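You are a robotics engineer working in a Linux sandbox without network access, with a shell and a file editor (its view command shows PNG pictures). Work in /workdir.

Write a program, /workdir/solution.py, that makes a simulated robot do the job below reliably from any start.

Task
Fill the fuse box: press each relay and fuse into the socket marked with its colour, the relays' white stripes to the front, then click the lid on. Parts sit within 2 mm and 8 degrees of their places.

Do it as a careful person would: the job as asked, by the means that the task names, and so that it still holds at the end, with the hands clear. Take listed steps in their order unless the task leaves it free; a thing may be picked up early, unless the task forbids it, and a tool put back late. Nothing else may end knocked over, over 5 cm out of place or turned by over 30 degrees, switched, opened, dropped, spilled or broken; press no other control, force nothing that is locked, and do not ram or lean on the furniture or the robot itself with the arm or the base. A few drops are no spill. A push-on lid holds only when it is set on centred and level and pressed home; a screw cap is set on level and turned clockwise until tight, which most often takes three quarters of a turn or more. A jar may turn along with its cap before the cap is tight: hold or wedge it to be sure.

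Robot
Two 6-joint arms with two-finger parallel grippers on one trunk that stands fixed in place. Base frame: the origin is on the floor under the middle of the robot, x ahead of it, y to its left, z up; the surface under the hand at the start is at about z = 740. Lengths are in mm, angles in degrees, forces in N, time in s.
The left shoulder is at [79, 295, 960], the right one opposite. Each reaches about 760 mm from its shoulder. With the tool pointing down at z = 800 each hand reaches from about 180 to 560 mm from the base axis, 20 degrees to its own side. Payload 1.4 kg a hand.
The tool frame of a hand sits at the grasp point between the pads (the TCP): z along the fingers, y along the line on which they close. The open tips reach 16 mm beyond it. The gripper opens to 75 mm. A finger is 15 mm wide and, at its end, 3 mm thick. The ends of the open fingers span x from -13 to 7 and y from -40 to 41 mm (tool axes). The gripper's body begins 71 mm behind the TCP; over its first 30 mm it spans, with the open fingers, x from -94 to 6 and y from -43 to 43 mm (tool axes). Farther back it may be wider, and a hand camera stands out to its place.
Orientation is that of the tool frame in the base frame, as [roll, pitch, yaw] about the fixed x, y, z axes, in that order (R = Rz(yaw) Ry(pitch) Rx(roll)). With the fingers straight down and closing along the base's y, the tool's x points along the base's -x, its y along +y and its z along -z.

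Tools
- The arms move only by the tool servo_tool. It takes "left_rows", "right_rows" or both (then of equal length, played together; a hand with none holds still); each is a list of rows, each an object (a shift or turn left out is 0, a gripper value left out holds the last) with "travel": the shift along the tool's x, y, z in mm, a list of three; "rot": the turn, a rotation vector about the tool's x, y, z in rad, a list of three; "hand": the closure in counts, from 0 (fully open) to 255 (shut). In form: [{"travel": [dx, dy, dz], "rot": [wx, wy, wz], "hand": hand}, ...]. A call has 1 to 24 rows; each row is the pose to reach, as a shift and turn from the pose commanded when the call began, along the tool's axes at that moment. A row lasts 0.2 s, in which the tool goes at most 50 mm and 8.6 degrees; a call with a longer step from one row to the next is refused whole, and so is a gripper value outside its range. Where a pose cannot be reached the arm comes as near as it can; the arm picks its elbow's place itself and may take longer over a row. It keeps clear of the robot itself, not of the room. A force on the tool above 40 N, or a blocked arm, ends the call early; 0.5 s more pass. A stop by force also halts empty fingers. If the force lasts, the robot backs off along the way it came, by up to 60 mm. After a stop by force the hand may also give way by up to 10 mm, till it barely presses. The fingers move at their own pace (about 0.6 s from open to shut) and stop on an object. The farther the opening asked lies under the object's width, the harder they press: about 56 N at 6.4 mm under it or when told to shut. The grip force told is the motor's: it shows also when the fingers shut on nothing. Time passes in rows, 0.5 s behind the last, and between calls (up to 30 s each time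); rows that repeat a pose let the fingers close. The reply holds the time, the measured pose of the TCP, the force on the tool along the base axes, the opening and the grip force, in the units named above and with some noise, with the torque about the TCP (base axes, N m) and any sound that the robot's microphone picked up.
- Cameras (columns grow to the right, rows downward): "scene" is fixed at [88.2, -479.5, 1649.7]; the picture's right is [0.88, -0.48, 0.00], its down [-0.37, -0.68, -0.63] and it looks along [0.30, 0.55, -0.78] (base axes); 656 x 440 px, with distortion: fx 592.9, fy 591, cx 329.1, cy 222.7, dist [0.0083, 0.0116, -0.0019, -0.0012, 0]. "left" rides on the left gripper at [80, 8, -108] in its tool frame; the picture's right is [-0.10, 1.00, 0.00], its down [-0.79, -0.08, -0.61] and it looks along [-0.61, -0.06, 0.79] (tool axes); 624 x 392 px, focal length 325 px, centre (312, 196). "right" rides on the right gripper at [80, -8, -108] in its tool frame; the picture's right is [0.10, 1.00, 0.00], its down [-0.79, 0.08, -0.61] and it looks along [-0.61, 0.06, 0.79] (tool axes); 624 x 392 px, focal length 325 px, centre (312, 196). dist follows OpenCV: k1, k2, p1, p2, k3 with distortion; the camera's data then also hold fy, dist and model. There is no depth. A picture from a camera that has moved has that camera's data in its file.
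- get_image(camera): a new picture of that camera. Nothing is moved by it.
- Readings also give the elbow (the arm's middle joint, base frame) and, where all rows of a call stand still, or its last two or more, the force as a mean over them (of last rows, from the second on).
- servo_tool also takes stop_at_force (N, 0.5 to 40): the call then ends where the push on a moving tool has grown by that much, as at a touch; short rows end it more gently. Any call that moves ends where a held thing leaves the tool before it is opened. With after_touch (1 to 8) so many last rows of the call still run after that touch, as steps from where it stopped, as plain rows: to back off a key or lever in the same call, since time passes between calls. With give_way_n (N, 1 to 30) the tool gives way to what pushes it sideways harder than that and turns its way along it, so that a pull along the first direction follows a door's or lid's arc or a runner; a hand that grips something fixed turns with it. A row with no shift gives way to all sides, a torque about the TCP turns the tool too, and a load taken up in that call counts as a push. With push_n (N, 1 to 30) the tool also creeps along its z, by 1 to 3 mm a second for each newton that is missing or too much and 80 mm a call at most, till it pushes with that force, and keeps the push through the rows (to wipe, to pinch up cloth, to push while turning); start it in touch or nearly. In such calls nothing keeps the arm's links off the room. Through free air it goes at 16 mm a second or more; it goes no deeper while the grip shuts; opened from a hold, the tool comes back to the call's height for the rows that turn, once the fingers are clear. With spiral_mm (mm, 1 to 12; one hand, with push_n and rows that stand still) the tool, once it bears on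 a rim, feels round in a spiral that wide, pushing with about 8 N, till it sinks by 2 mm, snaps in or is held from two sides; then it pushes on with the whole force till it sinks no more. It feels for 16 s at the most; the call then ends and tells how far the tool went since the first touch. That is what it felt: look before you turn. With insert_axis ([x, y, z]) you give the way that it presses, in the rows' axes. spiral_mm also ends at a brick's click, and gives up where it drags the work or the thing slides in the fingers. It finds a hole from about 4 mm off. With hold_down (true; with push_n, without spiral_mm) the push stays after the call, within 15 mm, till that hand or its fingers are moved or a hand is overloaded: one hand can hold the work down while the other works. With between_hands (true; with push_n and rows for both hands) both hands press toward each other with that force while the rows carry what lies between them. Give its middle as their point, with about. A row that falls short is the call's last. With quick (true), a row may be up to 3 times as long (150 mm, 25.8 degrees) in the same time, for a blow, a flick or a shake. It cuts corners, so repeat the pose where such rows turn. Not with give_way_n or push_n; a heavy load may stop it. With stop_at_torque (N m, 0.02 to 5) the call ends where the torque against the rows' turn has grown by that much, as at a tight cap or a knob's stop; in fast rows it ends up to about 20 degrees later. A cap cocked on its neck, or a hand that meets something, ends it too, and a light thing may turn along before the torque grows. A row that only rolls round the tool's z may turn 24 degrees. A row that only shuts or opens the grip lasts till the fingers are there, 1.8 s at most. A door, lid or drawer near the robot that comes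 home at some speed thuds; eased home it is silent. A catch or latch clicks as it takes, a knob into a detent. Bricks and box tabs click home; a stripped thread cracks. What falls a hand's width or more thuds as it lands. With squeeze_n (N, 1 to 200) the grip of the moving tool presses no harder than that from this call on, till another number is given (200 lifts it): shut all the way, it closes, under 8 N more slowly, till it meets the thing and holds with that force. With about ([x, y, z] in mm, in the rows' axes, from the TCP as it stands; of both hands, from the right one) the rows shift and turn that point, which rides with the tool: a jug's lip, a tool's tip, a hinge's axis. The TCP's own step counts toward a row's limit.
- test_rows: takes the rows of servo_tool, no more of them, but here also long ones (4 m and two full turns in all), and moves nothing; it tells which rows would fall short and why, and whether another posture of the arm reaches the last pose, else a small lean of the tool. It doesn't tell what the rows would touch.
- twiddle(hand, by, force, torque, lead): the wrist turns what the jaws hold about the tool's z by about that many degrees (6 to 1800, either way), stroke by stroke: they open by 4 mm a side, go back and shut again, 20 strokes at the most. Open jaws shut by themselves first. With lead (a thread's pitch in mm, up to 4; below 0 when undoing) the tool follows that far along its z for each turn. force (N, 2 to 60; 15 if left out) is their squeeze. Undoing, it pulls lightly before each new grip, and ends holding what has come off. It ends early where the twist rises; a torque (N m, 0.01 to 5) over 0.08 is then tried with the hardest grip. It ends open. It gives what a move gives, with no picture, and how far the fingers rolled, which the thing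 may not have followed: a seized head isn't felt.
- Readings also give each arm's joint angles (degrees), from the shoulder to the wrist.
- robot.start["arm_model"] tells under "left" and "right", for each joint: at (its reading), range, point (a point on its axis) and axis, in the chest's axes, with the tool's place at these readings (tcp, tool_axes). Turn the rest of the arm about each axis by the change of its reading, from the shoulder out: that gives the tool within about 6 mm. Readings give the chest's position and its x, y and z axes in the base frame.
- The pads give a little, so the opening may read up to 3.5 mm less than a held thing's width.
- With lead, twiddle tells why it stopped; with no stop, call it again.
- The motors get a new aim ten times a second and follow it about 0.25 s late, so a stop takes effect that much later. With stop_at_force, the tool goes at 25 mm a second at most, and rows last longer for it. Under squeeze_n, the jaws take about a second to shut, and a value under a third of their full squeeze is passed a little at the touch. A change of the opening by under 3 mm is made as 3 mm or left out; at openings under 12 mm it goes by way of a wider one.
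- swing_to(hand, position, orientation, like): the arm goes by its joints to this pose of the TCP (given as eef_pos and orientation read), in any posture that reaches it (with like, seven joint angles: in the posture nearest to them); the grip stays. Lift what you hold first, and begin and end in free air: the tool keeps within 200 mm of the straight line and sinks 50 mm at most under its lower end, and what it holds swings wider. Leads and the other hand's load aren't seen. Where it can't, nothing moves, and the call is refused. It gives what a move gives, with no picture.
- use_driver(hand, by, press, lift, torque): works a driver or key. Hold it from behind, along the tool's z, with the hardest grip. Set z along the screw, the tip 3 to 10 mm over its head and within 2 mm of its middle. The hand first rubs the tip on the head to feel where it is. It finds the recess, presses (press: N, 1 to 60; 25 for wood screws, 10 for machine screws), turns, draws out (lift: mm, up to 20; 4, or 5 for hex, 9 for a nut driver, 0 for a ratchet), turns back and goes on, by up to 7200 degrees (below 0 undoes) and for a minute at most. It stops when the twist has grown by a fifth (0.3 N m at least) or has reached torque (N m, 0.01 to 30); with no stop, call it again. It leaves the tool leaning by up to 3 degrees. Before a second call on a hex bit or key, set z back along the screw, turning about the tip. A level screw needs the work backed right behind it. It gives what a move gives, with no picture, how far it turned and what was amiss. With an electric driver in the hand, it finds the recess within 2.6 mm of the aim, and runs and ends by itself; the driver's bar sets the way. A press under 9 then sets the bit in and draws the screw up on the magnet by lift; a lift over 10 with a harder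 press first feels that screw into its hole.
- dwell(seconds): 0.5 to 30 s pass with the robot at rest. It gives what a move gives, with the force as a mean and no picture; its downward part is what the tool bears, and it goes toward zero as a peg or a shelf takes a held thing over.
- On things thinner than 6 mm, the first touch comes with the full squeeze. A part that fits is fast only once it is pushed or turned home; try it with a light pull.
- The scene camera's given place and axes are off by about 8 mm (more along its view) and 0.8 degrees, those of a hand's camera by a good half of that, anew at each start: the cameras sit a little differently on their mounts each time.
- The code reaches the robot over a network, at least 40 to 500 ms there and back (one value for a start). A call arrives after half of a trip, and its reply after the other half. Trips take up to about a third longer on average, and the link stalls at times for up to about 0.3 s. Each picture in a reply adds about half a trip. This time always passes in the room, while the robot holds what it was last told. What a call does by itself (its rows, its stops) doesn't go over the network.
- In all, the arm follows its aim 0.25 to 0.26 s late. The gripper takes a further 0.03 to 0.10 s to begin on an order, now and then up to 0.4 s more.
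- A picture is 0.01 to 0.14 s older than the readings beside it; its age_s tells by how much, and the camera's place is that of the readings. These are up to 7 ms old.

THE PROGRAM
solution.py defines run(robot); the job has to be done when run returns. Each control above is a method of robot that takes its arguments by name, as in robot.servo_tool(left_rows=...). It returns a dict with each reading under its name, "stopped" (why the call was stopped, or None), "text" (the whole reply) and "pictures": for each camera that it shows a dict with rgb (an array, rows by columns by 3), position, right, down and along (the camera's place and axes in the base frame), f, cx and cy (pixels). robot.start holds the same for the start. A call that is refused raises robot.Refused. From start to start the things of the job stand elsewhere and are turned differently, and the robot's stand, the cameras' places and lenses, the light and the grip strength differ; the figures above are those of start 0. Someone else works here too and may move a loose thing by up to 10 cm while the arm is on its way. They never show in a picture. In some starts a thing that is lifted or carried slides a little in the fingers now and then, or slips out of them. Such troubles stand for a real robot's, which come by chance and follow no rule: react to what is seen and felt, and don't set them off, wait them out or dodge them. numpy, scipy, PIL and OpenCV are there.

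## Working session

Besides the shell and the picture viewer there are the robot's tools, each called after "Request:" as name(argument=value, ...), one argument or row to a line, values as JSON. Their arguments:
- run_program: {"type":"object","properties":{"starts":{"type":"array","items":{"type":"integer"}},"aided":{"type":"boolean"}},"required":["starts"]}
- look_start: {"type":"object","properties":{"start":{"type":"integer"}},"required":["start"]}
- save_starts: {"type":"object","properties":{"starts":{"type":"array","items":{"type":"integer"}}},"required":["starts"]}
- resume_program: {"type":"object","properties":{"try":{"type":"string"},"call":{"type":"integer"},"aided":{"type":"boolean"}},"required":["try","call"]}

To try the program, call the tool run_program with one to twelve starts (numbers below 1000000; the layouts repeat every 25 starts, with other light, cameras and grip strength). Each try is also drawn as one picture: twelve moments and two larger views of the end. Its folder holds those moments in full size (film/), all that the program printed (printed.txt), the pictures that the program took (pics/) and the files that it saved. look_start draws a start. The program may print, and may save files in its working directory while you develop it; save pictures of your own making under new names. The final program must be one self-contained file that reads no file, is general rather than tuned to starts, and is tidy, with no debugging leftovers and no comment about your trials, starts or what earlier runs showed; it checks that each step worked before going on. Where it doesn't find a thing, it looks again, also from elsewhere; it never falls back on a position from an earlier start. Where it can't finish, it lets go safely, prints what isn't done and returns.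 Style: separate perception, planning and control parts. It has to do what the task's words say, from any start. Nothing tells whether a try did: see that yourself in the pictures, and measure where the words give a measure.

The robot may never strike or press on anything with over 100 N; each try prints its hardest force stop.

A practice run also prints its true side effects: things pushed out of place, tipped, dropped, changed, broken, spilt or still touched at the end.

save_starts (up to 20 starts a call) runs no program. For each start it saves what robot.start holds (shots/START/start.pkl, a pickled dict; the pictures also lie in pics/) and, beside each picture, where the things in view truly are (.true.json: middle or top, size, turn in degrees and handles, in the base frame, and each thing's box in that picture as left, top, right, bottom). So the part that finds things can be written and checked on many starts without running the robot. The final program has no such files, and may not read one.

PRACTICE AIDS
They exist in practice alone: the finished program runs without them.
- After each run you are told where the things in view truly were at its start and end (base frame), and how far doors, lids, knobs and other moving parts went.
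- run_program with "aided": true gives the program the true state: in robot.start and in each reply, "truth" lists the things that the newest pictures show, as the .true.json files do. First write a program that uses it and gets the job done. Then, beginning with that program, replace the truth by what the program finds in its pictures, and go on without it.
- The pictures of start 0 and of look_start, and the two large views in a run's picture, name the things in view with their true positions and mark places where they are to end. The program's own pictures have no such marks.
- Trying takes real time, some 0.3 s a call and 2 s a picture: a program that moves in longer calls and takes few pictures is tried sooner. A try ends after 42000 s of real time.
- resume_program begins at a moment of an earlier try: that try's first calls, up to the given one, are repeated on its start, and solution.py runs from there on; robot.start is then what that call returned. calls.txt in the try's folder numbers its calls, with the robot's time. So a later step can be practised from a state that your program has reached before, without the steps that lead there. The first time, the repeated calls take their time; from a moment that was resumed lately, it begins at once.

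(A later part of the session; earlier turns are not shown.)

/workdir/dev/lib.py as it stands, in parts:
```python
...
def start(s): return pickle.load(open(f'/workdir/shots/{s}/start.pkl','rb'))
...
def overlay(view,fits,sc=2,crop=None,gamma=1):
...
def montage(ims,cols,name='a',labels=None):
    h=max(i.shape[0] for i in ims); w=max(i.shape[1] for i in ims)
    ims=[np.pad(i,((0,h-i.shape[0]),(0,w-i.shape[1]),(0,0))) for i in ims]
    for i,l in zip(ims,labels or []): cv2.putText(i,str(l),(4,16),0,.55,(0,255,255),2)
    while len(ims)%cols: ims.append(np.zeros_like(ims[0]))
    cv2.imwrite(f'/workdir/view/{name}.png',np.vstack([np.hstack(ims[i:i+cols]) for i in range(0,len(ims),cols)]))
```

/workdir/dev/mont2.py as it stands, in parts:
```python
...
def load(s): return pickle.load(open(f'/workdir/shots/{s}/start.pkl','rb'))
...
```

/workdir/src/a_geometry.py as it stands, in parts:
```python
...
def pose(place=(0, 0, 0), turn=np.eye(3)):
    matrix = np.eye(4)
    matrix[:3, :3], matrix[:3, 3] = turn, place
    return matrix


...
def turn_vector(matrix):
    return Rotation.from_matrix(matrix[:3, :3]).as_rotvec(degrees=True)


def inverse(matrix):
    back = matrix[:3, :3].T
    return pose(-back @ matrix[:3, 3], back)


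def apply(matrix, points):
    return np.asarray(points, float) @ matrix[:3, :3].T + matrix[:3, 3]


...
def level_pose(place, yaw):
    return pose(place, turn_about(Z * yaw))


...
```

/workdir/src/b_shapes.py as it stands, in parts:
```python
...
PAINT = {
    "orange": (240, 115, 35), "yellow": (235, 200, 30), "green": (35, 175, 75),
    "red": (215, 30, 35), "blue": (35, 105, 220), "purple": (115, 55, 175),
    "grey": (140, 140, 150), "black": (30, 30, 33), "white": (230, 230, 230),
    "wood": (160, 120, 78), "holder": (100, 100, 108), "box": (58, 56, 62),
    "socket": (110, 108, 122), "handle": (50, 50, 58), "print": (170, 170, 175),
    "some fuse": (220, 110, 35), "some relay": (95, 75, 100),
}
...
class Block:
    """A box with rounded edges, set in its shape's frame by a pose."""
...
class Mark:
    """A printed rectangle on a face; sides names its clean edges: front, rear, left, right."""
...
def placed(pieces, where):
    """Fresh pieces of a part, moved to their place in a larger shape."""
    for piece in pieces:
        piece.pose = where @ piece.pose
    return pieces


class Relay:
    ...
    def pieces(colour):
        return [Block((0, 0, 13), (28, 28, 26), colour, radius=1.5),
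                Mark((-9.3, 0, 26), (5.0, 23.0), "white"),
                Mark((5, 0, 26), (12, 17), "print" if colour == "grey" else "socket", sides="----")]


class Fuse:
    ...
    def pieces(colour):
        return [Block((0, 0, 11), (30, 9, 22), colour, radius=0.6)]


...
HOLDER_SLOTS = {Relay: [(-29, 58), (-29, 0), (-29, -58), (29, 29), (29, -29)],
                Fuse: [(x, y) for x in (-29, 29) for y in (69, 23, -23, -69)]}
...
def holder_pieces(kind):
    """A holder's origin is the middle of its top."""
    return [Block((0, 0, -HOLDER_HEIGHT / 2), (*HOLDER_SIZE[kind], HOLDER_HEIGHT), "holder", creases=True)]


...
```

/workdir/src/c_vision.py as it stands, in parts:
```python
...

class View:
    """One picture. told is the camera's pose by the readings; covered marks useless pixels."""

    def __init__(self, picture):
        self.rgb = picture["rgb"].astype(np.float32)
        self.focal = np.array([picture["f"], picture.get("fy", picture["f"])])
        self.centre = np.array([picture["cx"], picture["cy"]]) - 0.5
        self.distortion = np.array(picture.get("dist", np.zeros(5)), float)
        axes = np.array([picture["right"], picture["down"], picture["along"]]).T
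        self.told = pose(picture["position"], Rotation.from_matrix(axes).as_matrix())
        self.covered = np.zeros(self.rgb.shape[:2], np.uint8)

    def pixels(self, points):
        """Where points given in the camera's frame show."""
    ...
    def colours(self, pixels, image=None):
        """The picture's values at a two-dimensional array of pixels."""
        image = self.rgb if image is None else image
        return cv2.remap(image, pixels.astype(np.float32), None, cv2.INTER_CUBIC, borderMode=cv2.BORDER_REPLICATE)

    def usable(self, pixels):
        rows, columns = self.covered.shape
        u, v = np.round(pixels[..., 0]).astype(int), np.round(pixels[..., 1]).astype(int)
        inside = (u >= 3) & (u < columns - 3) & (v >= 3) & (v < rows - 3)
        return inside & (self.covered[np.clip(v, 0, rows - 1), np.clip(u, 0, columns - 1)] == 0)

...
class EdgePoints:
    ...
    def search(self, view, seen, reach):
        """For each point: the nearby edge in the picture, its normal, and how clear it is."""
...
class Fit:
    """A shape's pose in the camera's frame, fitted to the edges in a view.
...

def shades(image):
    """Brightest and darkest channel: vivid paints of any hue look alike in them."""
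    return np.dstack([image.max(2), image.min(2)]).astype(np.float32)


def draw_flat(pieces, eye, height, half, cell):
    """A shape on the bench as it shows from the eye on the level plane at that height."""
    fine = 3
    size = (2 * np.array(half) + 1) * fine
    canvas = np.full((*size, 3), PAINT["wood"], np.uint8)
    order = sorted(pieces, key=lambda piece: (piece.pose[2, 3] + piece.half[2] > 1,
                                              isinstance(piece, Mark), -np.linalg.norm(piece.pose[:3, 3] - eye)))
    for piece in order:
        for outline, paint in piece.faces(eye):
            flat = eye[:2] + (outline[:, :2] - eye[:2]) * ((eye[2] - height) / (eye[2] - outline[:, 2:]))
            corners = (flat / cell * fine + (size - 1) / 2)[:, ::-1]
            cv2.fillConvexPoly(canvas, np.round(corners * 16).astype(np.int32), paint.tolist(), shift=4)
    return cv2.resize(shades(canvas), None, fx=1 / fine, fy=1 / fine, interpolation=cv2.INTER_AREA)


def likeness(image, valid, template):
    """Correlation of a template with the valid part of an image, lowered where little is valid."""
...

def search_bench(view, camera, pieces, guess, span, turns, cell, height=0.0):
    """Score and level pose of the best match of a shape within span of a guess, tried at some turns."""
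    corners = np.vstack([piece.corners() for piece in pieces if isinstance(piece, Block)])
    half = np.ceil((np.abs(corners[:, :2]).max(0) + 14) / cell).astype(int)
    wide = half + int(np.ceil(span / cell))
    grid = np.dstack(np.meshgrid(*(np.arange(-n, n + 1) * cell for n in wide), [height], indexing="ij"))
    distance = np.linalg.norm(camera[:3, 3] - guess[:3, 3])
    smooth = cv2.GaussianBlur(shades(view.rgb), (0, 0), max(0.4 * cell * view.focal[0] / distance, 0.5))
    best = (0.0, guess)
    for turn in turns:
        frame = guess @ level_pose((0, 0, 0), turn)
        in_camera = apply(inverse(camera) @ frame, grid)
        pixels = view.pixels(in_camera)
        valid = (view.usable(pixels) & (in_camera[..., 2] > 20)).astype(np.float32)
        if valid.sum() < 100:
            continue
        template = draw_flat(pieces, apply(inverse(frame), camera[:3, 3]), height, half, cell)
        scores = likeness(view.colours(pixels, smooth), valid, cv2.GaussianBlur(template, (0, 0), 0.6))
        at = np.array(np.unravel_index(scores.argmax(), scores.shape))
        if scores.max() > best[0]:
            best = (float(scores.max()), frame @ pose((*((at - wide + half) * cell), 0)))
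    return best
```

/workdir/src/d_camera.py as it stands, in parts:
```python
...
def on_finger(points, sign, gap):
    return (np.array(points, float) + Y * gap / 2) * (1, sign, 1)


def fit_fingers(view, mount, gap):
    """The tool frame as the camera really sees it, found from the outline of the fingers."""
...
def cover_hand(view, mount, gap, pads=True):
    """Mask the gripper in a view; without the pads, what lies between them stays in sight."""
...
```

View /workdir/view/a.png

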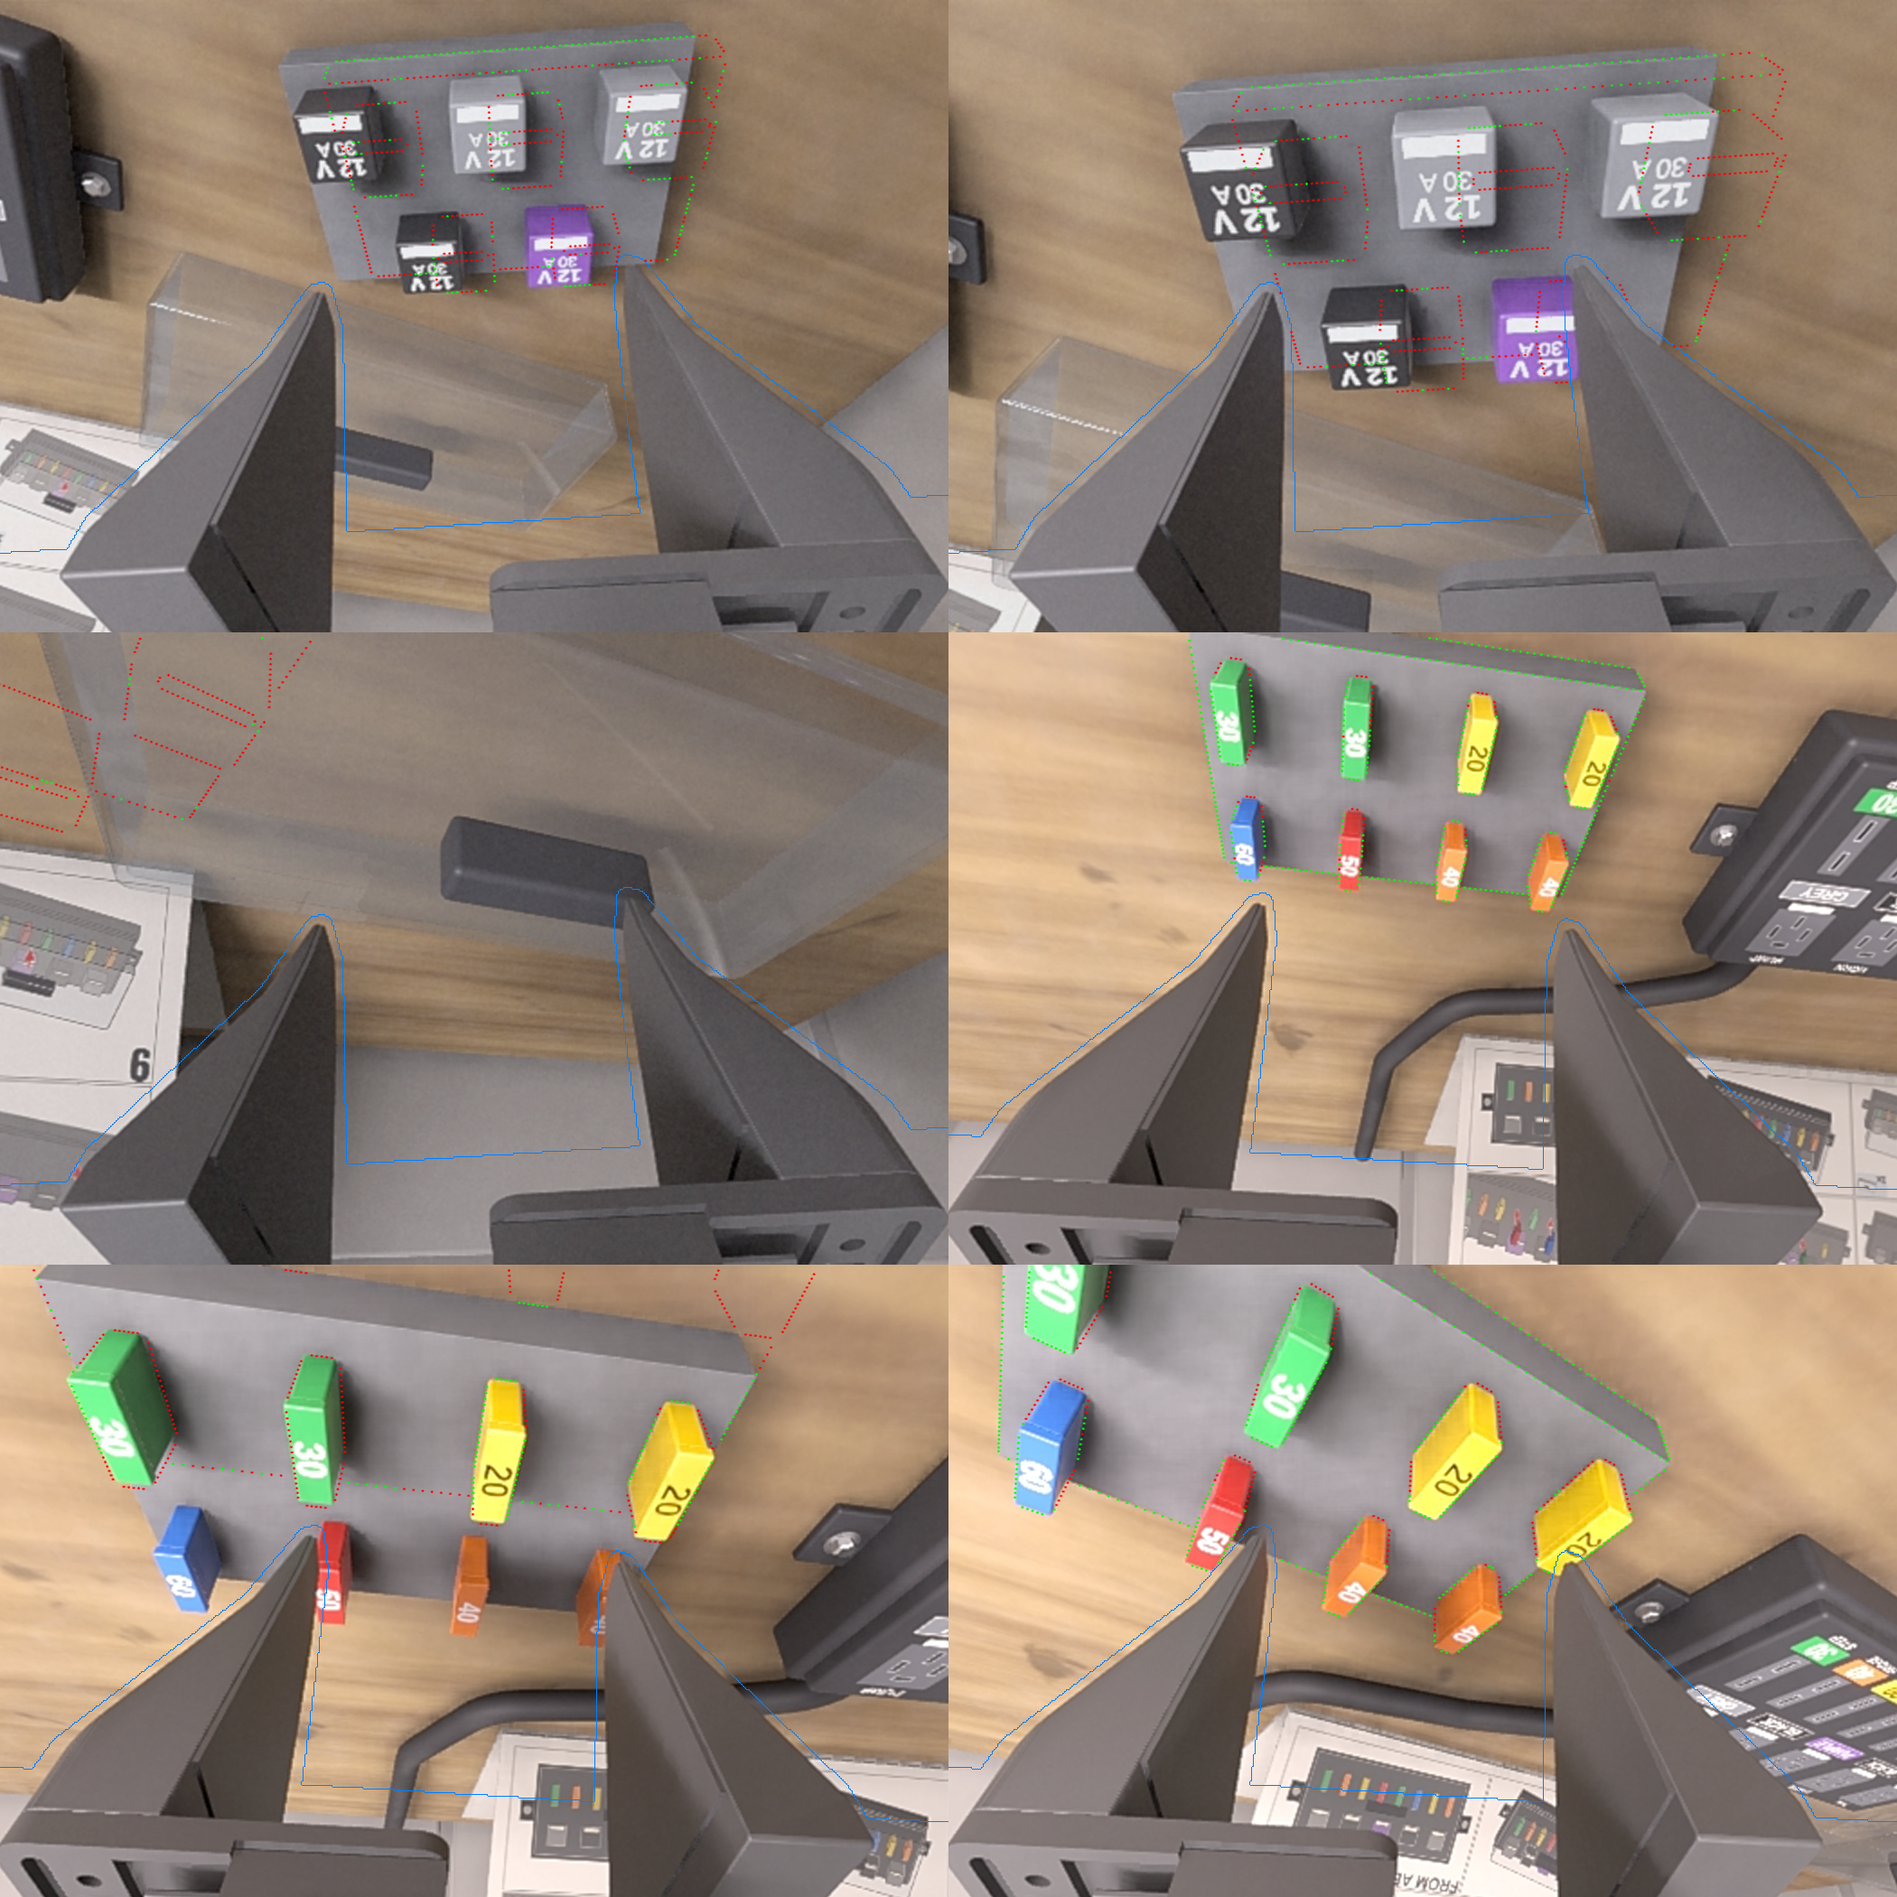

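```bash
cd /workdir; cat > dev/t13.py <<'E'
exec(open('/workdir/dev/lib.py').read())
def readpose(r,side): return pose(r[side+'_eef_pos'],Rotation.from_euler('xyz',r[side+'_orientation'],degrees=True).as_matrix())
ims=[]
for s in range(25):
  S=start(s)
  for side in ('left','right'):
    v=View(S['pictures'][side]); nom=inverse(readpose(S,side))@v.told
    f=fit_fingers(v,nom,75); M=inverse(f.seen)
    pts=np.array([on_finger([(6,y,z) for z in np.linspace(-45,-20,6) for y in np.linspace(3,8,4)],sg,75) for sg in (-1,1)])
    c=np.median(v.colours(v.pixels(apply(f.seen,pts))).reshape(-1,3),0)
    cover_hand(v,M,75)
    w=v.rgb[v.covered==0]; w=w[(w[:,0]>w[:,2]*1.3)]; w=np.median(w,0)
    wb=w/c
    print(s,side,'finger',c.round(),(c/c.mean()).round(2),'wood',w,(w/w.mean()).round(2),'wood/finger',(wb/wb.mean()).round(2),round(wb.mean(),2),'sat',round(1-w.min()/w.max(),2))
E
python dev/t13.py
```

```text
0 left finger [70. 66. 70.] [1.02 0.97 1.02] wood [146. 117.  87.] [1.25 1.   0.75] wood/finger [1.23 1.04 0.73] 1.7 sat 0.4
0 right finger [96. 87. 88.] [1.06 0.96 0.98] wood [190. 145. 105.] [1.3  0.99 0.72] wood/finger [1.23 1.03 0.74] 1.61 sat 0.45
1 left finger [73. 70. 73.] [1.01 0.97 1.01] wood [163. 132.  99.] [1.24 1.01 0.75] wood/finger [1.22 1.03 0.74] 1.83 sat 0.39
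1 right finger [74. 69. 70.] [1.04 0.97 0.99] wood [177. 142. 105.] [1.25 1.   0.74] wood/finger [1.21 1.04 0.75] 1.99 sat 0.41
2 left finger [96. 89. 89.] [1.05 0.97 0.98] wood [194. 153. 112.] [1.27 1.   0.73] wood/finger [1.21 1.03 0.75] 1.67 sat 0.42
2 right finger [105.  96.  97.] [1.06 0.97 0.98] wood [214. 166. 122.] [1.28 0.99 0.73] wood/finger [1.22 1.03 0.75] 1.67 sat 0.43
3 left finger [74. 67. 62.] [1.1  0.99 0.91] wood [179. 136.  91.] [1.32 1.   0.67] wood/finger [1.22 1.03 0.75] 1.97 sat 0.49
3 right finger [61. 58. 57.] [1.04 0.98 0.97] wood [180. 142. 100.] [1.28 1.01 0.71] wood/finger [1.23 1.03 0.73] 2.38 sat 0.44
4 left finger [66. 64. 67.] [1.   0.98 1.02] wood [146. 118.  87.] [1.25 1.01 0.74] wood/finger [1.24 1.03 0.73] 1.78 sat 0.4
4 right finger [83. 82. 84.] [1.   0.99 1.01] wood [163. 135. 100.] [1.23 1.02 0.75] wood/finger [1.23 1.03 0.74] 1.6 sat 0.39
5 left finger [109.  96.  95.] [1.1  0.96 0.95] wood [238. 180. 128.] [1.31 0.99 0.7 ] wood/finger [1.21 1.04 0.75] 1.8 sat 0.46
5 right finger [92. 86. 85.] [1.05 0.98 0.97] wood [201. 159. 113.] [1.27 1.01 0.72] wood/finger [1.22 1.04 0.74] 1.79 sat 0.44
6 left finger [85. 78. 76.] [1.07 0.98 0.96] wood [182. 142. 101.] [1.28 1.   0.71] wood/finger [1.21 1.04 0.75] 1.76 sat 0.45
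6 right finger [67. 60. 58.] [1.09 0.97 0.94] wood [171. 131.  89.] [1.31 1.01 0.68] wood/finger [1.22 1.05 0.74] 2.09 sat 0.48
7 left finger [64. 59. 62.] [1.04 0.95 1.  ] wood [148. 113.  85.] [1.28 0.98 0.74] wood/finger [1.23 1.03 0.74] 1.87 sat 0.43
7 right finger [92. 88. 92.] [1.02 0.97 1.01] wood [187. 146. 111.] [1.26 0.99 0.75] wood/finger [1.24 1.02 0.74] 1.64 sat 0.41
8 left finger [102. 105. 114.] [0.95 0.98 1.07] wood [202. 175. 138.] [1.18 1.02 0.8 ] wood/finger [1.23 1.03 0.75] 1.62 sat 0.32
8 right finger [77. 77. 81.] [0.98 0.98 1.03] wood [155. 127.  97.] [1.23 1.01 0.77] wood/finger [1.24 1.02 0.74] 1.62 sat 0.37
9 left finger [63. 59. 63.] [1.02 0.96 1.02] wood [148. 117.  89.] [1.25 0.99 0.75] wood/finger [1.23 1.03 0.73] 1.92 sat 0.4
9 right finger [82. 78. 84.] [1.01 0.96 1.03] wood [166. 132. 100.] [1.25 0.99 0.75] wood/finger [1.24 1.03 0.73] 1.64 sat 0.4
10 left finger [87. 85. 93.] [0.98 0.97 1.05] wood [181. 151. 118.] [1.21 1.01 0.79] wood/finger [1.22 1.04 0.74] 1.71 sat 0.35
10 right finger [98. 91. 92.] [1.04 0.98 0.98] wood [228. 180. 132.] [1.27 1.   0.73] wood/finger [1.22 1.03 0.75] 1.91 sat 0.42
11 left finger [74. 70. 74.] [1.02 0.96 1.02] wood [156. 124.  94.] [1.25 0.99 0.75] wood/finger [1.23 1.03 0.74] 1.72 sat 0.4
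11 right finger [82. 78. 85.] [1.   0.96 1.04] wood [160. 129. 100.] [1.23 0.99 0.77] wood/finger [1.23 1.04 0.74] 1.6 sat 0.38
12 left finger [82. 78. 80.] [1.03 0.98 1.  ] wood [173. 138. 101.] [1.26 1.   0.74] wood/finger [1.23 1.03 0.74] 1.71 sat 0.42
12 right finger [86. 81. 84.] [1.03 0.97 1.  ] wood [165. 130.  97.] [1.26 0.99 0.74] wood/finger [1.23 1.03 0.74] 1.56 sat 0.41
13 left finger [74. 72. 78.] [0.99 0.97 1.04] wood [151. 122.  95.] [1.23 0.99 0.77] wood/finger [1.23 1.03 0.74] 1.65 sat 0.37
13 right finger [86. 86. 91.] [0.98 0.98 1.04] wood [163. 133. 101.] [1.23 1.01 0.76] wood/finger [1.25 1.02 0.73] 1.51 sat 0.38
14 left finger [84. 78. 79.] [1.04 0.97 0.98] wood [177. 138. 100.] [1.28 1.   0.72] wood/finger [1.23 1.03 0.74] 1.71 sat 0.44
14 right finger [79. 80. 81.] [0.98 1.   1.01] wood [174. 145. 108.] [1.22 1.02 0.76] wood/finger [1.24 1.02 0.75] 1.78 sat 0.38
15 left finger [83. 75. 76.] [1.06 0.96 0.98] wood [166. 128.  93.] [1.29 0.99 0.72] wood/finger [1.22 1.04 0.74] 1.64 sat 0.44
15 right finger [101.  92.  93.] [1.06 0.97 0.98] wood [193. 149. 109.] [1.28 0.99 0.73] wood/finger [1.22 1.03 0.75] 1.57 sat 0.44
16 left finger [75. 69. 71.] [1.05 0.96 0.99] wood [165. 128.  92.] [1.29 1.   0.72] wood/finger [1.23 1.04 0.73] 1.78 sat 0.44
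16 right finger [97. 86. 84.] [1.09 0.97 0.94] wood [183. 135.  95.] [1.33 0.98 0.69] wood/finger [1.23 1.03 0.74] 1.52 sat 0.48
17 left finger [91. 90. 96.] [0.99 0.97 1.04] wood [223. 184. 146.] [1.21 1.   0.79] wood/finger [1.22 1.02 0.76] 2.0 sat 0.35
17 right finger [102. 100. 109.] [0.98 0.97 1.05] wood [216. 180. 144.] [1.2 1.  0.8] wood/finger [1.21 1.03 0.76] 1.74 sat 0.33
18 left finger [72. 76. 87.] [0.92 0.97 1.11] wood [139. 121.  99.] [1.16 1.01 0.83] wood/finger [1.24 1.02 0.73] 1.56 sat 0.29
18 right finger [73. 73. 81.] [0.96 0.97 1.07] wood [144. 118.  93.] [1.22 1.   0.79] wood/finger [1.25 1.02 0.73] 1.59 sat 0.35
19 left finger [71. 66. 64.] [1.05 0.98 0.96] wood [166. 132.  96.] [1.26 1.01 0.73] wood/finger [1.21 1.03 0.77] 1.95 sat 0.42
19 right finger [113. 112. 119.] [0.99 0.98 1.04] wood [210. 176. 137.] [1.2  1.01 0.79] wood/finger [1.21 1.03 0.76] 1.53 sat 0.35
20 left finger [77. 71. 74.] [1.04 0.96 1.  ] wood [153. 118.  87.] [1.28 0.99 0.73] wood/finger [1.24 1.03 0.73] 1.6 sat 0.43
20 right finger [89. 80. 81.] [1.07 0.96 0.97] wood [166. 123.  89.] [1.32 0.98 0.71] wood/finger [1.24 1.03 0.73] 1.5 sat 0.46
21 left finger [70. 64. 63.] [1.07 0.97 0.96] wood [133. 102.  74.] [1.29 0.99 0.72] wood/finger [1.22 1.03 0.75] 1.56 sat 0.44
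21 right finger [76. 68. 67.] [1.08 0.97 0.95] wood [167. 127.  89.] [1.31 0.99 0.7 ] wood/finger [1.22 1.04 0.74] 1.79 sat 0.47
22 left finger [60. 57. 63.] [1.   0.95 1.05] wood [136. 107.  86.] [1.24 0.98 0.78] wood/finger [1.24 1.02 0.74] 1.83 sat 0.37
22 right finger [79. 78. 88.] [0.97 0.95 1.08] wood [171. 138. 112.] [1.22 0.98 0.8 ] wood/finger [1.24 1.02 0.73] 1.73 sat 0.35
23 left finger [78. 77. 80.] [0.99 0.98 1.03] wood [182. 154. 119.] [1.2  1.02 0.78] wood/finger [1.21 1.03 0.76] 1.94 sat 0.35
23 right finger [79. 81. 91.] [0.94 0.96 1.09] wood [186. 161. 128.] [1.17 1.02 0.81] wood/finger [1.23 1.04 0.73] 1.92 sat 0.31
24 left finger [89. 86. 86.] [1.02 0.99 0.99] wood [196. 159. 116.] [1.25 1.01 0.74] wood/finger [1.22 1.03 0.75] 1.8 sat 0.41
24 right finger [77. 75. 78.] [1.   0.98 1.02] wood [151. 122.  91.] [1.24 1.01 0.75] wood/finger [1.24 1.02 0.73] 1.58 sat 0.4
```

```bash
cd /workdir; python - <<'E'
p='/workdir/src/c_vision.py'; s=open(p).read()
s=s.replace('''    """One picture. told is the camera's pose by the readings; covered marks useless pixels."""

    def __init__(self, picture):
        self.rgb = picture["rgb"].astype(np.float32)
''','''    """One picture. told is the camera's pose by the readings; covered marks useless pixels."""

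    def __init__(self, picture, balance=1.0):
        self.rgb = (picture["rgb"] * balance).astype(np.float32)
''')
s=s.replace('''class View:''','''def colour_balance(picture):
    """Gains for red, green and blue that give the bench its usual colour."""
    rgb = picture["rgb"].reshape(-1, 3).astype(float)
    red, green, blue = rgb.T
    wood = (red > 1.07 * green) & (green > 1.12 * blue) & (red < 2.3 * blue) & (red > 60)
    return np.array(PAINT["wood"]) / np.median(rgb[wood], axis=0) if wood.mean() > 0.02 else np.ones(3)


class View:''')
i=s.index('def shades(image)'); j=s.index('def draw_flat')
s=s[:i]+'''def tint(rgb):
    """A colour without its brightness."""
    rgb = np.asarray(rgb, np.float32) + 4
    return rgb / rgb.sum(-1, keepdims=True)


def shades(image):
    """How much like wood, how grey and how bright each pixel is; shadows change only the last."""
    near = [np.exp(-((tint(image) - tint(PAINT[name])) ** 2).sum(-1) / 0.065 ** 2) for name in ("wood", "white")]
    return 100 * np.dstack([*near, 0.6 * np.log(image.max(2) + 20.0)]).astype(np.float32)


'''+s[j:]
i=s.index('def search_bench')
s=s[:i]+'''def search_bench(view, camera, pieces, guess, span, turns, cell):
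    """The likeliest level poses of a shape within span of a guess, tried at some turns; best first."""
    corners = np.vstack([piece.corners() for piece in pieces if isinstance(piece, Block)])
    half = np.ceil((np.abs(corners[:, :2]).max(0) + 14) / cell).astype(int)
    wide = half + int(np.ceil(span / cell))
    grid = np.dstack(np.meshgrid(*(np.arange(-n, n + 1) * cell for n in wide), [0.0], indexing="ij"))
    distance = np.linalg.norm(camera[:3, 3] - guess[:3, 3])
    smooth = cv2.GaussianBlur(shades(view.rgb), (0, 0), max(0.5 * cell * view.focal[0] / distance, 0.5))
    peaks = []
    for turn in turns:
        frame = guess @ level_pose((0, 0, 0), turn)
        in_camera = apply(inverse(camera) @ frame, grid)
        pixels = view.pixels(in_camera)
        valid = (view.usable(pixels) & (in_camera[..., 2] > 20)).astype(np.float32)
        if valid.sum() < 100:
            continue
        template = draw_flat(pieces, apply(inverse(frame), camera[:3, 3]), half, cell)
        scores = likeness(view.colours(pixels, smooth), valid, cv2.GaussianBlur(template, (0, 0), 0.6))
        for at in np.argwhere((scores == cv2.dilate(scores, np.ones((5, 5)))) & (scores > 0.3)):
            peaks.append((scores[tuple(at)], frame @ pose((*((at - wide + half) * cell), 0))))
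    return [place for _, place in sorted(peaks, key=lambda peak: -peak[0])]


def locate(view, camera, pieces, guess, span, turns, cell=3.0):
    """The best fit of a level shape near a guess, or None."""
    fits = [Fit(view, pieces, inverse(camera) @ place, (15, 15, 15, 4, 4, 6), reaches=(12, 9, 7, 5, 3, 2, 2))
            for place in search_bench(view, camera, pieces, guess, span, turns, cell)[:6]]
    return max(fits, key=lambda fit: fit.count * fit.support, default=None)


'''
s=s.replace('def draw_flat(pieces, eye, height, half, cell):\n    """A shape on the bench as it shows from the eye on the level plane at that height."""','def draw_flat(pieces, eye, half, cell):\n    """A shape on the bench as it shows from the eye on the level plane through its origin."""')
s=s.replace('((eye[2] - height) / (eye[2] - outline[:, 2:]))','(eye[2] / (eye[2] - outline[:, 2:]))')
open(p,'w').write(s)
p='/workdir/src/b_shapes.py'; s=open(p).read()
s=s.replace('"wood": (160, 120, 78), "holder": (100, 100, 108), "box": (58, 56, 62),','"wood": (160, 134, 96), "holder": (108, 108, 108), "box": (58, 58, 58),')
s=s.replace('"socket": (110, 108, 122), "handle": (50, 50, 58), "print": (170, 170, 175),','"socket": (112, 112, 116), "handle": (60, 60, 64), "print": (170, 170, 170),')
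s=s.replace('"grey": (140, 140, 150), "black": (30, 30, 33)','"grey": (150, 150, 150), "black": (45, 45, 45)').replace('"some relay": (95, 75, 100)','"some relay": (110, 105, 115)')
open(p,'w').write(s)
E
cat >> dev/lib.py <<'E'
def readpose(r,side): return pose(r[side+'_eef_pos'],Rotation.from_euler('xyz',r[side+'_orientation'],degrees=True).as_matrix())
COL={Relay:['grey','grey','black','purple','black'],Fuse:['yellow','yellow','green','green','orange','orange','red','blue']}
def mounts(S):
    M={};B={}
    for side in ('left','right'):
        B[side]=colour_balance(S['pictures'][side])
        v=View(S['pictures'][side],B[side]); nom=inverse(readpose(S,side))@v.told
        M[side]=inverse(fit_fingers(v,nom,75).seen)
    return M,B
E
cat > dev/t12.py <<'E'
exec(open('/workdir/dev/lib.py').read())
S=start(0); M,B=mounts(S)
L=pickle.load(open('runs/006_start0/log.pkl','rb'))
ims=[]; keep=[]
for i in (1,3,5,7,9,11,30,32,34,36):
    e=L[i]; side=e['side']; kind=Relay if side=='left' else Fuse
    v=View(e['r']['pictures'][side],B[side]); cover_hand(v,M[side],e['last'][side+'_finger_gap'])
    cam=readpose(e['last'],side)@M[side]
    P=holder_pieces(kind)
    for (x,y),c in zip(HOLDER_SLOTS[kind],COL[kind]): P+=placed(kind.pieces('some '+kind.name),pose((x,y,0)))
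    t=time.time()
    f=locate(v,cam,P,level_pose((450,300 if side=='left' else -200,760),0),200,np.arange(-42,43,7))
    if f is None: print(i,None); continue
    W=cam@f.seen
    print(i,W[:3,3],turn_vector(W),round(f.support,2),f.count,time.time()-t)
    ims.append(overlay(v,[f],2,None,.7)[:500,100:1150]); keep.append((kind,v,f.seen,f.support))
montage(ims,2)
E
python dev/t12.py
```

```text
1 [454.51 443.15 763.53] [ 1.41 -3.72 22.01] 0.93 519 0.6074638366699219
3 [451.6  443.38 763.04] [ 1.45 -3.78 22.13] 0.94 595 0.6477735042572021
5 [450.91 441.6  765.76] [ 1.76 -3.7  22.03] 0.93 631 0.6243295669555664
7 [448.65 442.1  760.  ] [ 1.14 -3.64 22.07] 0.95 630 0.6160306930541992
9 [548.94 183.96 749.66] [-2.87 -2.53 -3.93] 0.47 89 0.5322299003601074
11 [678.54 443.45 773.03] [ -5.65   1.71 -17.17] 0.22 119 0.558682918548584
30 [ 513.21 -181.18  762.14] [-0.52 -1.72 -1.55] 0.87 425 0.5881912708282471
32 [ 512.   -180.97  762.02] [-0.48 -1.71 -1.83] 0.73 353 0.6091444492340088
34 [ 510.16 -178.51  762.45] [-0.22 -1.95 -1.64] 0.7 392 0.6242587566375732
36 [ 509.1  -179.49  762.58] [-0.09 -1.65 -1.82] 0.68 372 0.6231613159179688
```

View /workdir/view/a.png

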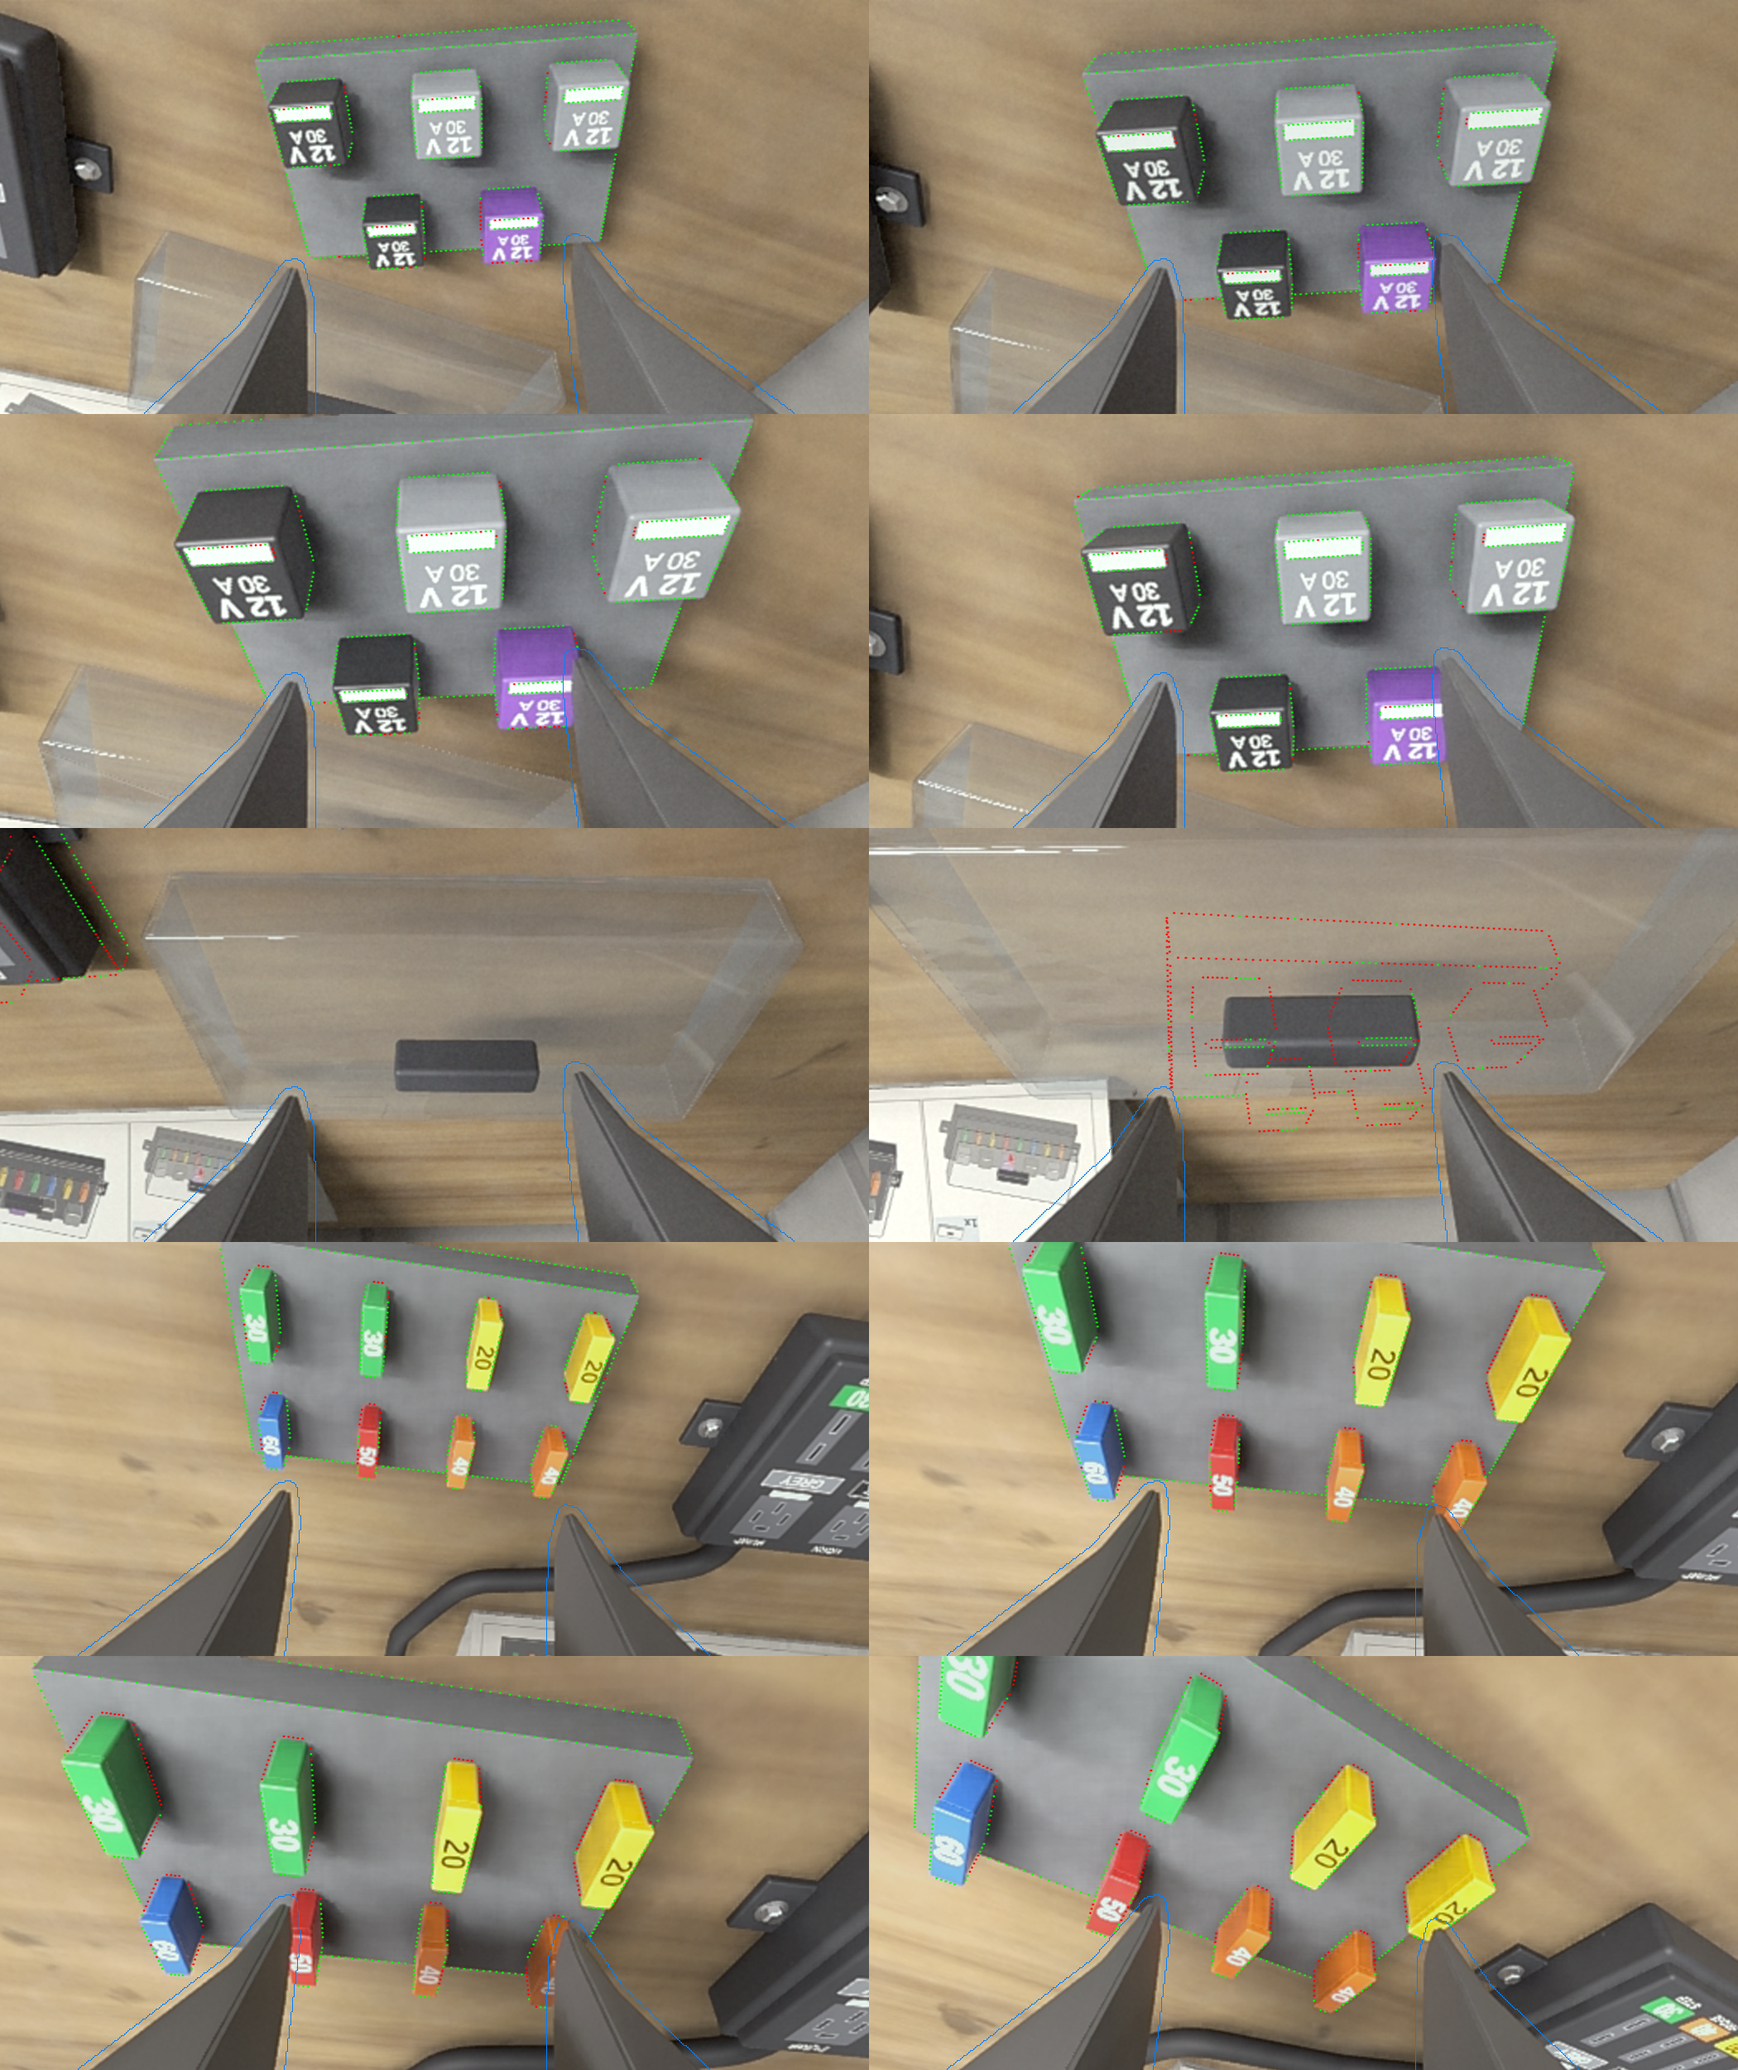

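```bash
cd /workdir; python - <<'E'
p='/workdir/src/c_vision.py'; s=open(p).read()
s=s.replace('''    def __init__(self, picture, balance=1.0):
        self.rgb = (picture["rgb"] * balance).astype(np.float32)''','''    def __init__(self, picture, balance=np.ones(3)):
        self.rgb = np.minimum(picture["rgb"] * balance, 255 * balance.min()).astype(np.float32)''')
open(p,'w').write(s)
E
cat > dev/bundle.py <<'E'
# generic shape refinement: make(params)->pieces ; obs=[(view,seen,freedom,key)]
def bundle(make,x0,obs,sig=1.0,its=5,names=None):
    x=np.array(x0,float); seens=[o[1] for o in obs]
    for it in range(its):
        H=np.eye(len(x))/np.array(sig)**2; g=-(x-x0)/np.array(sig)**2; fits=[]
        for k,(v,_,fr,key) in enumerate(obs):
            P=make(x,key); f=Fit(v,P,seens[k],fr,reaches=(3,2,2)); seens[k]=f.seen; fits.append(f)
            if not f.count: continue
            E=f.edges; t,n,c=E.search(v,f.seen,2)
            pc=apply(f.seen,E.points); err=((t-v.pixels(pc))*n).sum(1)
            sc=n*v.focal/pc[:,2:]; push=np.c_[sc,-(sc*pc[:,:2]).sum(1)/pc[:,2]]@f.seen[:3,:3]
            Jp=np.c_[push,np.cross(E.points,push)*np.pi/180]
            Js=np.zeros((len(err),len(x)))
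            for j in range(len(x)):
                xx=x.copy(); xx[j]+=.01; Q=make(xx,key)
                for o in set(E.owner):
                    m=E.owner==o; loc=apply(inverse(P[o].pose),E.points[m])/np.maximum(P[o].half,1e-6)
                    moved=apply(Q[o].pose,loc*Q[o].half*(P[o].half>0))-apply(P[o].pose,loc*P[o].half)
                    Js[m,j]=(moved*push[m]).sum(1)/.01
            w=c*E.weight/(1+(err/.7)**2)**2
            A=Jp.T@(Jp*w[:,None])+np.diag(1/np.array(fr,float)**2); Bm=Jp.T@(Js*w[:,None]); C=Js.T@(Js*w[:,None])
            H+=C-Bm.T@np.linalg.solve(A,Bm); g+=Js.T@(err*w)-Bm.T@np.linalg.solve(A,Jp.T@(err*w))
        x+=np.linalg.solve(H,g)
        print(it,np.mean([f.support for f in fits]).round(3),x)
    print('sd',np.sqrt(np.diag(np.linalg.inv(H))))
    return x,fits
E
cat > dev/t14.py <<'E'
exec(open('/workdir/dev/lib.py').read()); exec(open('/workdir/dev/bundle.py').read())
S=start(0); M,B=mounts(S)
L=pickle.load(open('runs/006_start0/log.pkl','rb'))
obs={Relay:[],Fuse:[]}
for i in (1,3,5,7,30,32,34,36):
    e=L[i]; side=e['side']; kind=Relay if side=='left' else Fuse
    v=View(e['r']['pictures'][side],B[side]); cover_hand(v,M[side],e['last'][side+'_finger_gap'])
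    cam=readpose(e['last'],side)@M[side]
    P=holder_pieces(kind)
    for (x,y),c in zip(HOLDER_SLOTS[kind],COL[kind]): P+=placed(kind.pieces('some '+kind.name),pose((x,y,0)))
    f=locate(v,cam,P,level_pose((450,300 if side=='left' else -200,760),0),200,np.arange(-42,43,7))
    obs[kind].append((v,f.seen,(15,15,15,4,4,4),kind))
def mk(x,kind):
    P=[Block((0,0,-x[2]/2),x[:3],'holder',creases=True)]
    for (a,b),c in zip(HOLDER_SLOTS[kind],COL[kind]):
        if kind is Relay: q=[Block((0,0,(x[5]+x[9])/2),(x[3],x[4],x[5]-x[9]),c,radius=1.5),Mark((x[6],0,x[5]),x[7:9],'white')]
        else: q=[Block((0,0,(x[5]+x[9])/2),(x[3],x[4],x[5]-x[9]),c,radius=.5),Block((0,0,(x[5]+x[8])/2),(x[6],x[7],x[8]-x[5]),c,radius=.5)]
        P+=placed(q,pose((a,b,0)))
    return P
x,f1=bundle(mk,[104,160,20,28,28,26,-9.3,5,23,0],obs[Relay])
x,f2=bundle(mk,[106,170,20,28,8,18,30,9,22,0],obs[Fuse])
montage([overlay(obs[Relay][2][0],[f1[2]],6,(160,10,490,180),.7),overlay(obs[Fuse][2][0],[f2[2]],6,(70,20,400,190),.7)],1)
E
python dev/t14.py
```

```text
0 0.945 [103.94 160.08  19.31  27.83  27.88  26.52  -9.64   5.3   22.65   0.49]
1 0.979 [103.91 160.06  19.11  27.81  27.83  26.59  -9.7    5.34  22.51   0.58]
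2 0.981 [103.9  160.04  19.06  27.8   27.81  26.6   -9.72   5.35  22.44   0.59]
3 0.981 [103.9  160.03  19.04  27.8   27.8   26.6   -9.73   5.36  22.42   0.58]
4 0.982 [103.9  160.03  19.03  27.8   27.79  26.6   -9.73   5.36  22.41   0.58]
sd [0.1  0.16 0.23 0.09 0.06 0.13 0.06 0.06 0.13 0.16]
0 0.811 [105.9  169.84  19.53  28.4    8.1   18.36  29.77   9.12  21.93   0.37]
1 0.821 [105.91 169.81  19.48  28.46   8.11  18.56  29.77   9.19  21.9    0.42]
2 0.824 [105.91 169.8   19.48  28.46   8.11  18.62  29.8    9.23  21.88   0.43]
3 0.824 [105.91 169.79  19.48  28.46   8.11  18.63  29.84   9.25  21.87   0.43]
4 0.824 [105.91 169.8   19.48  28.46   8.11  18.63  29.84   9.26  21.87   0.43]
sd [0.12 0.15 0.16 0.16 0.07 0.25 0.27 0.08 0.16 0.13]
```

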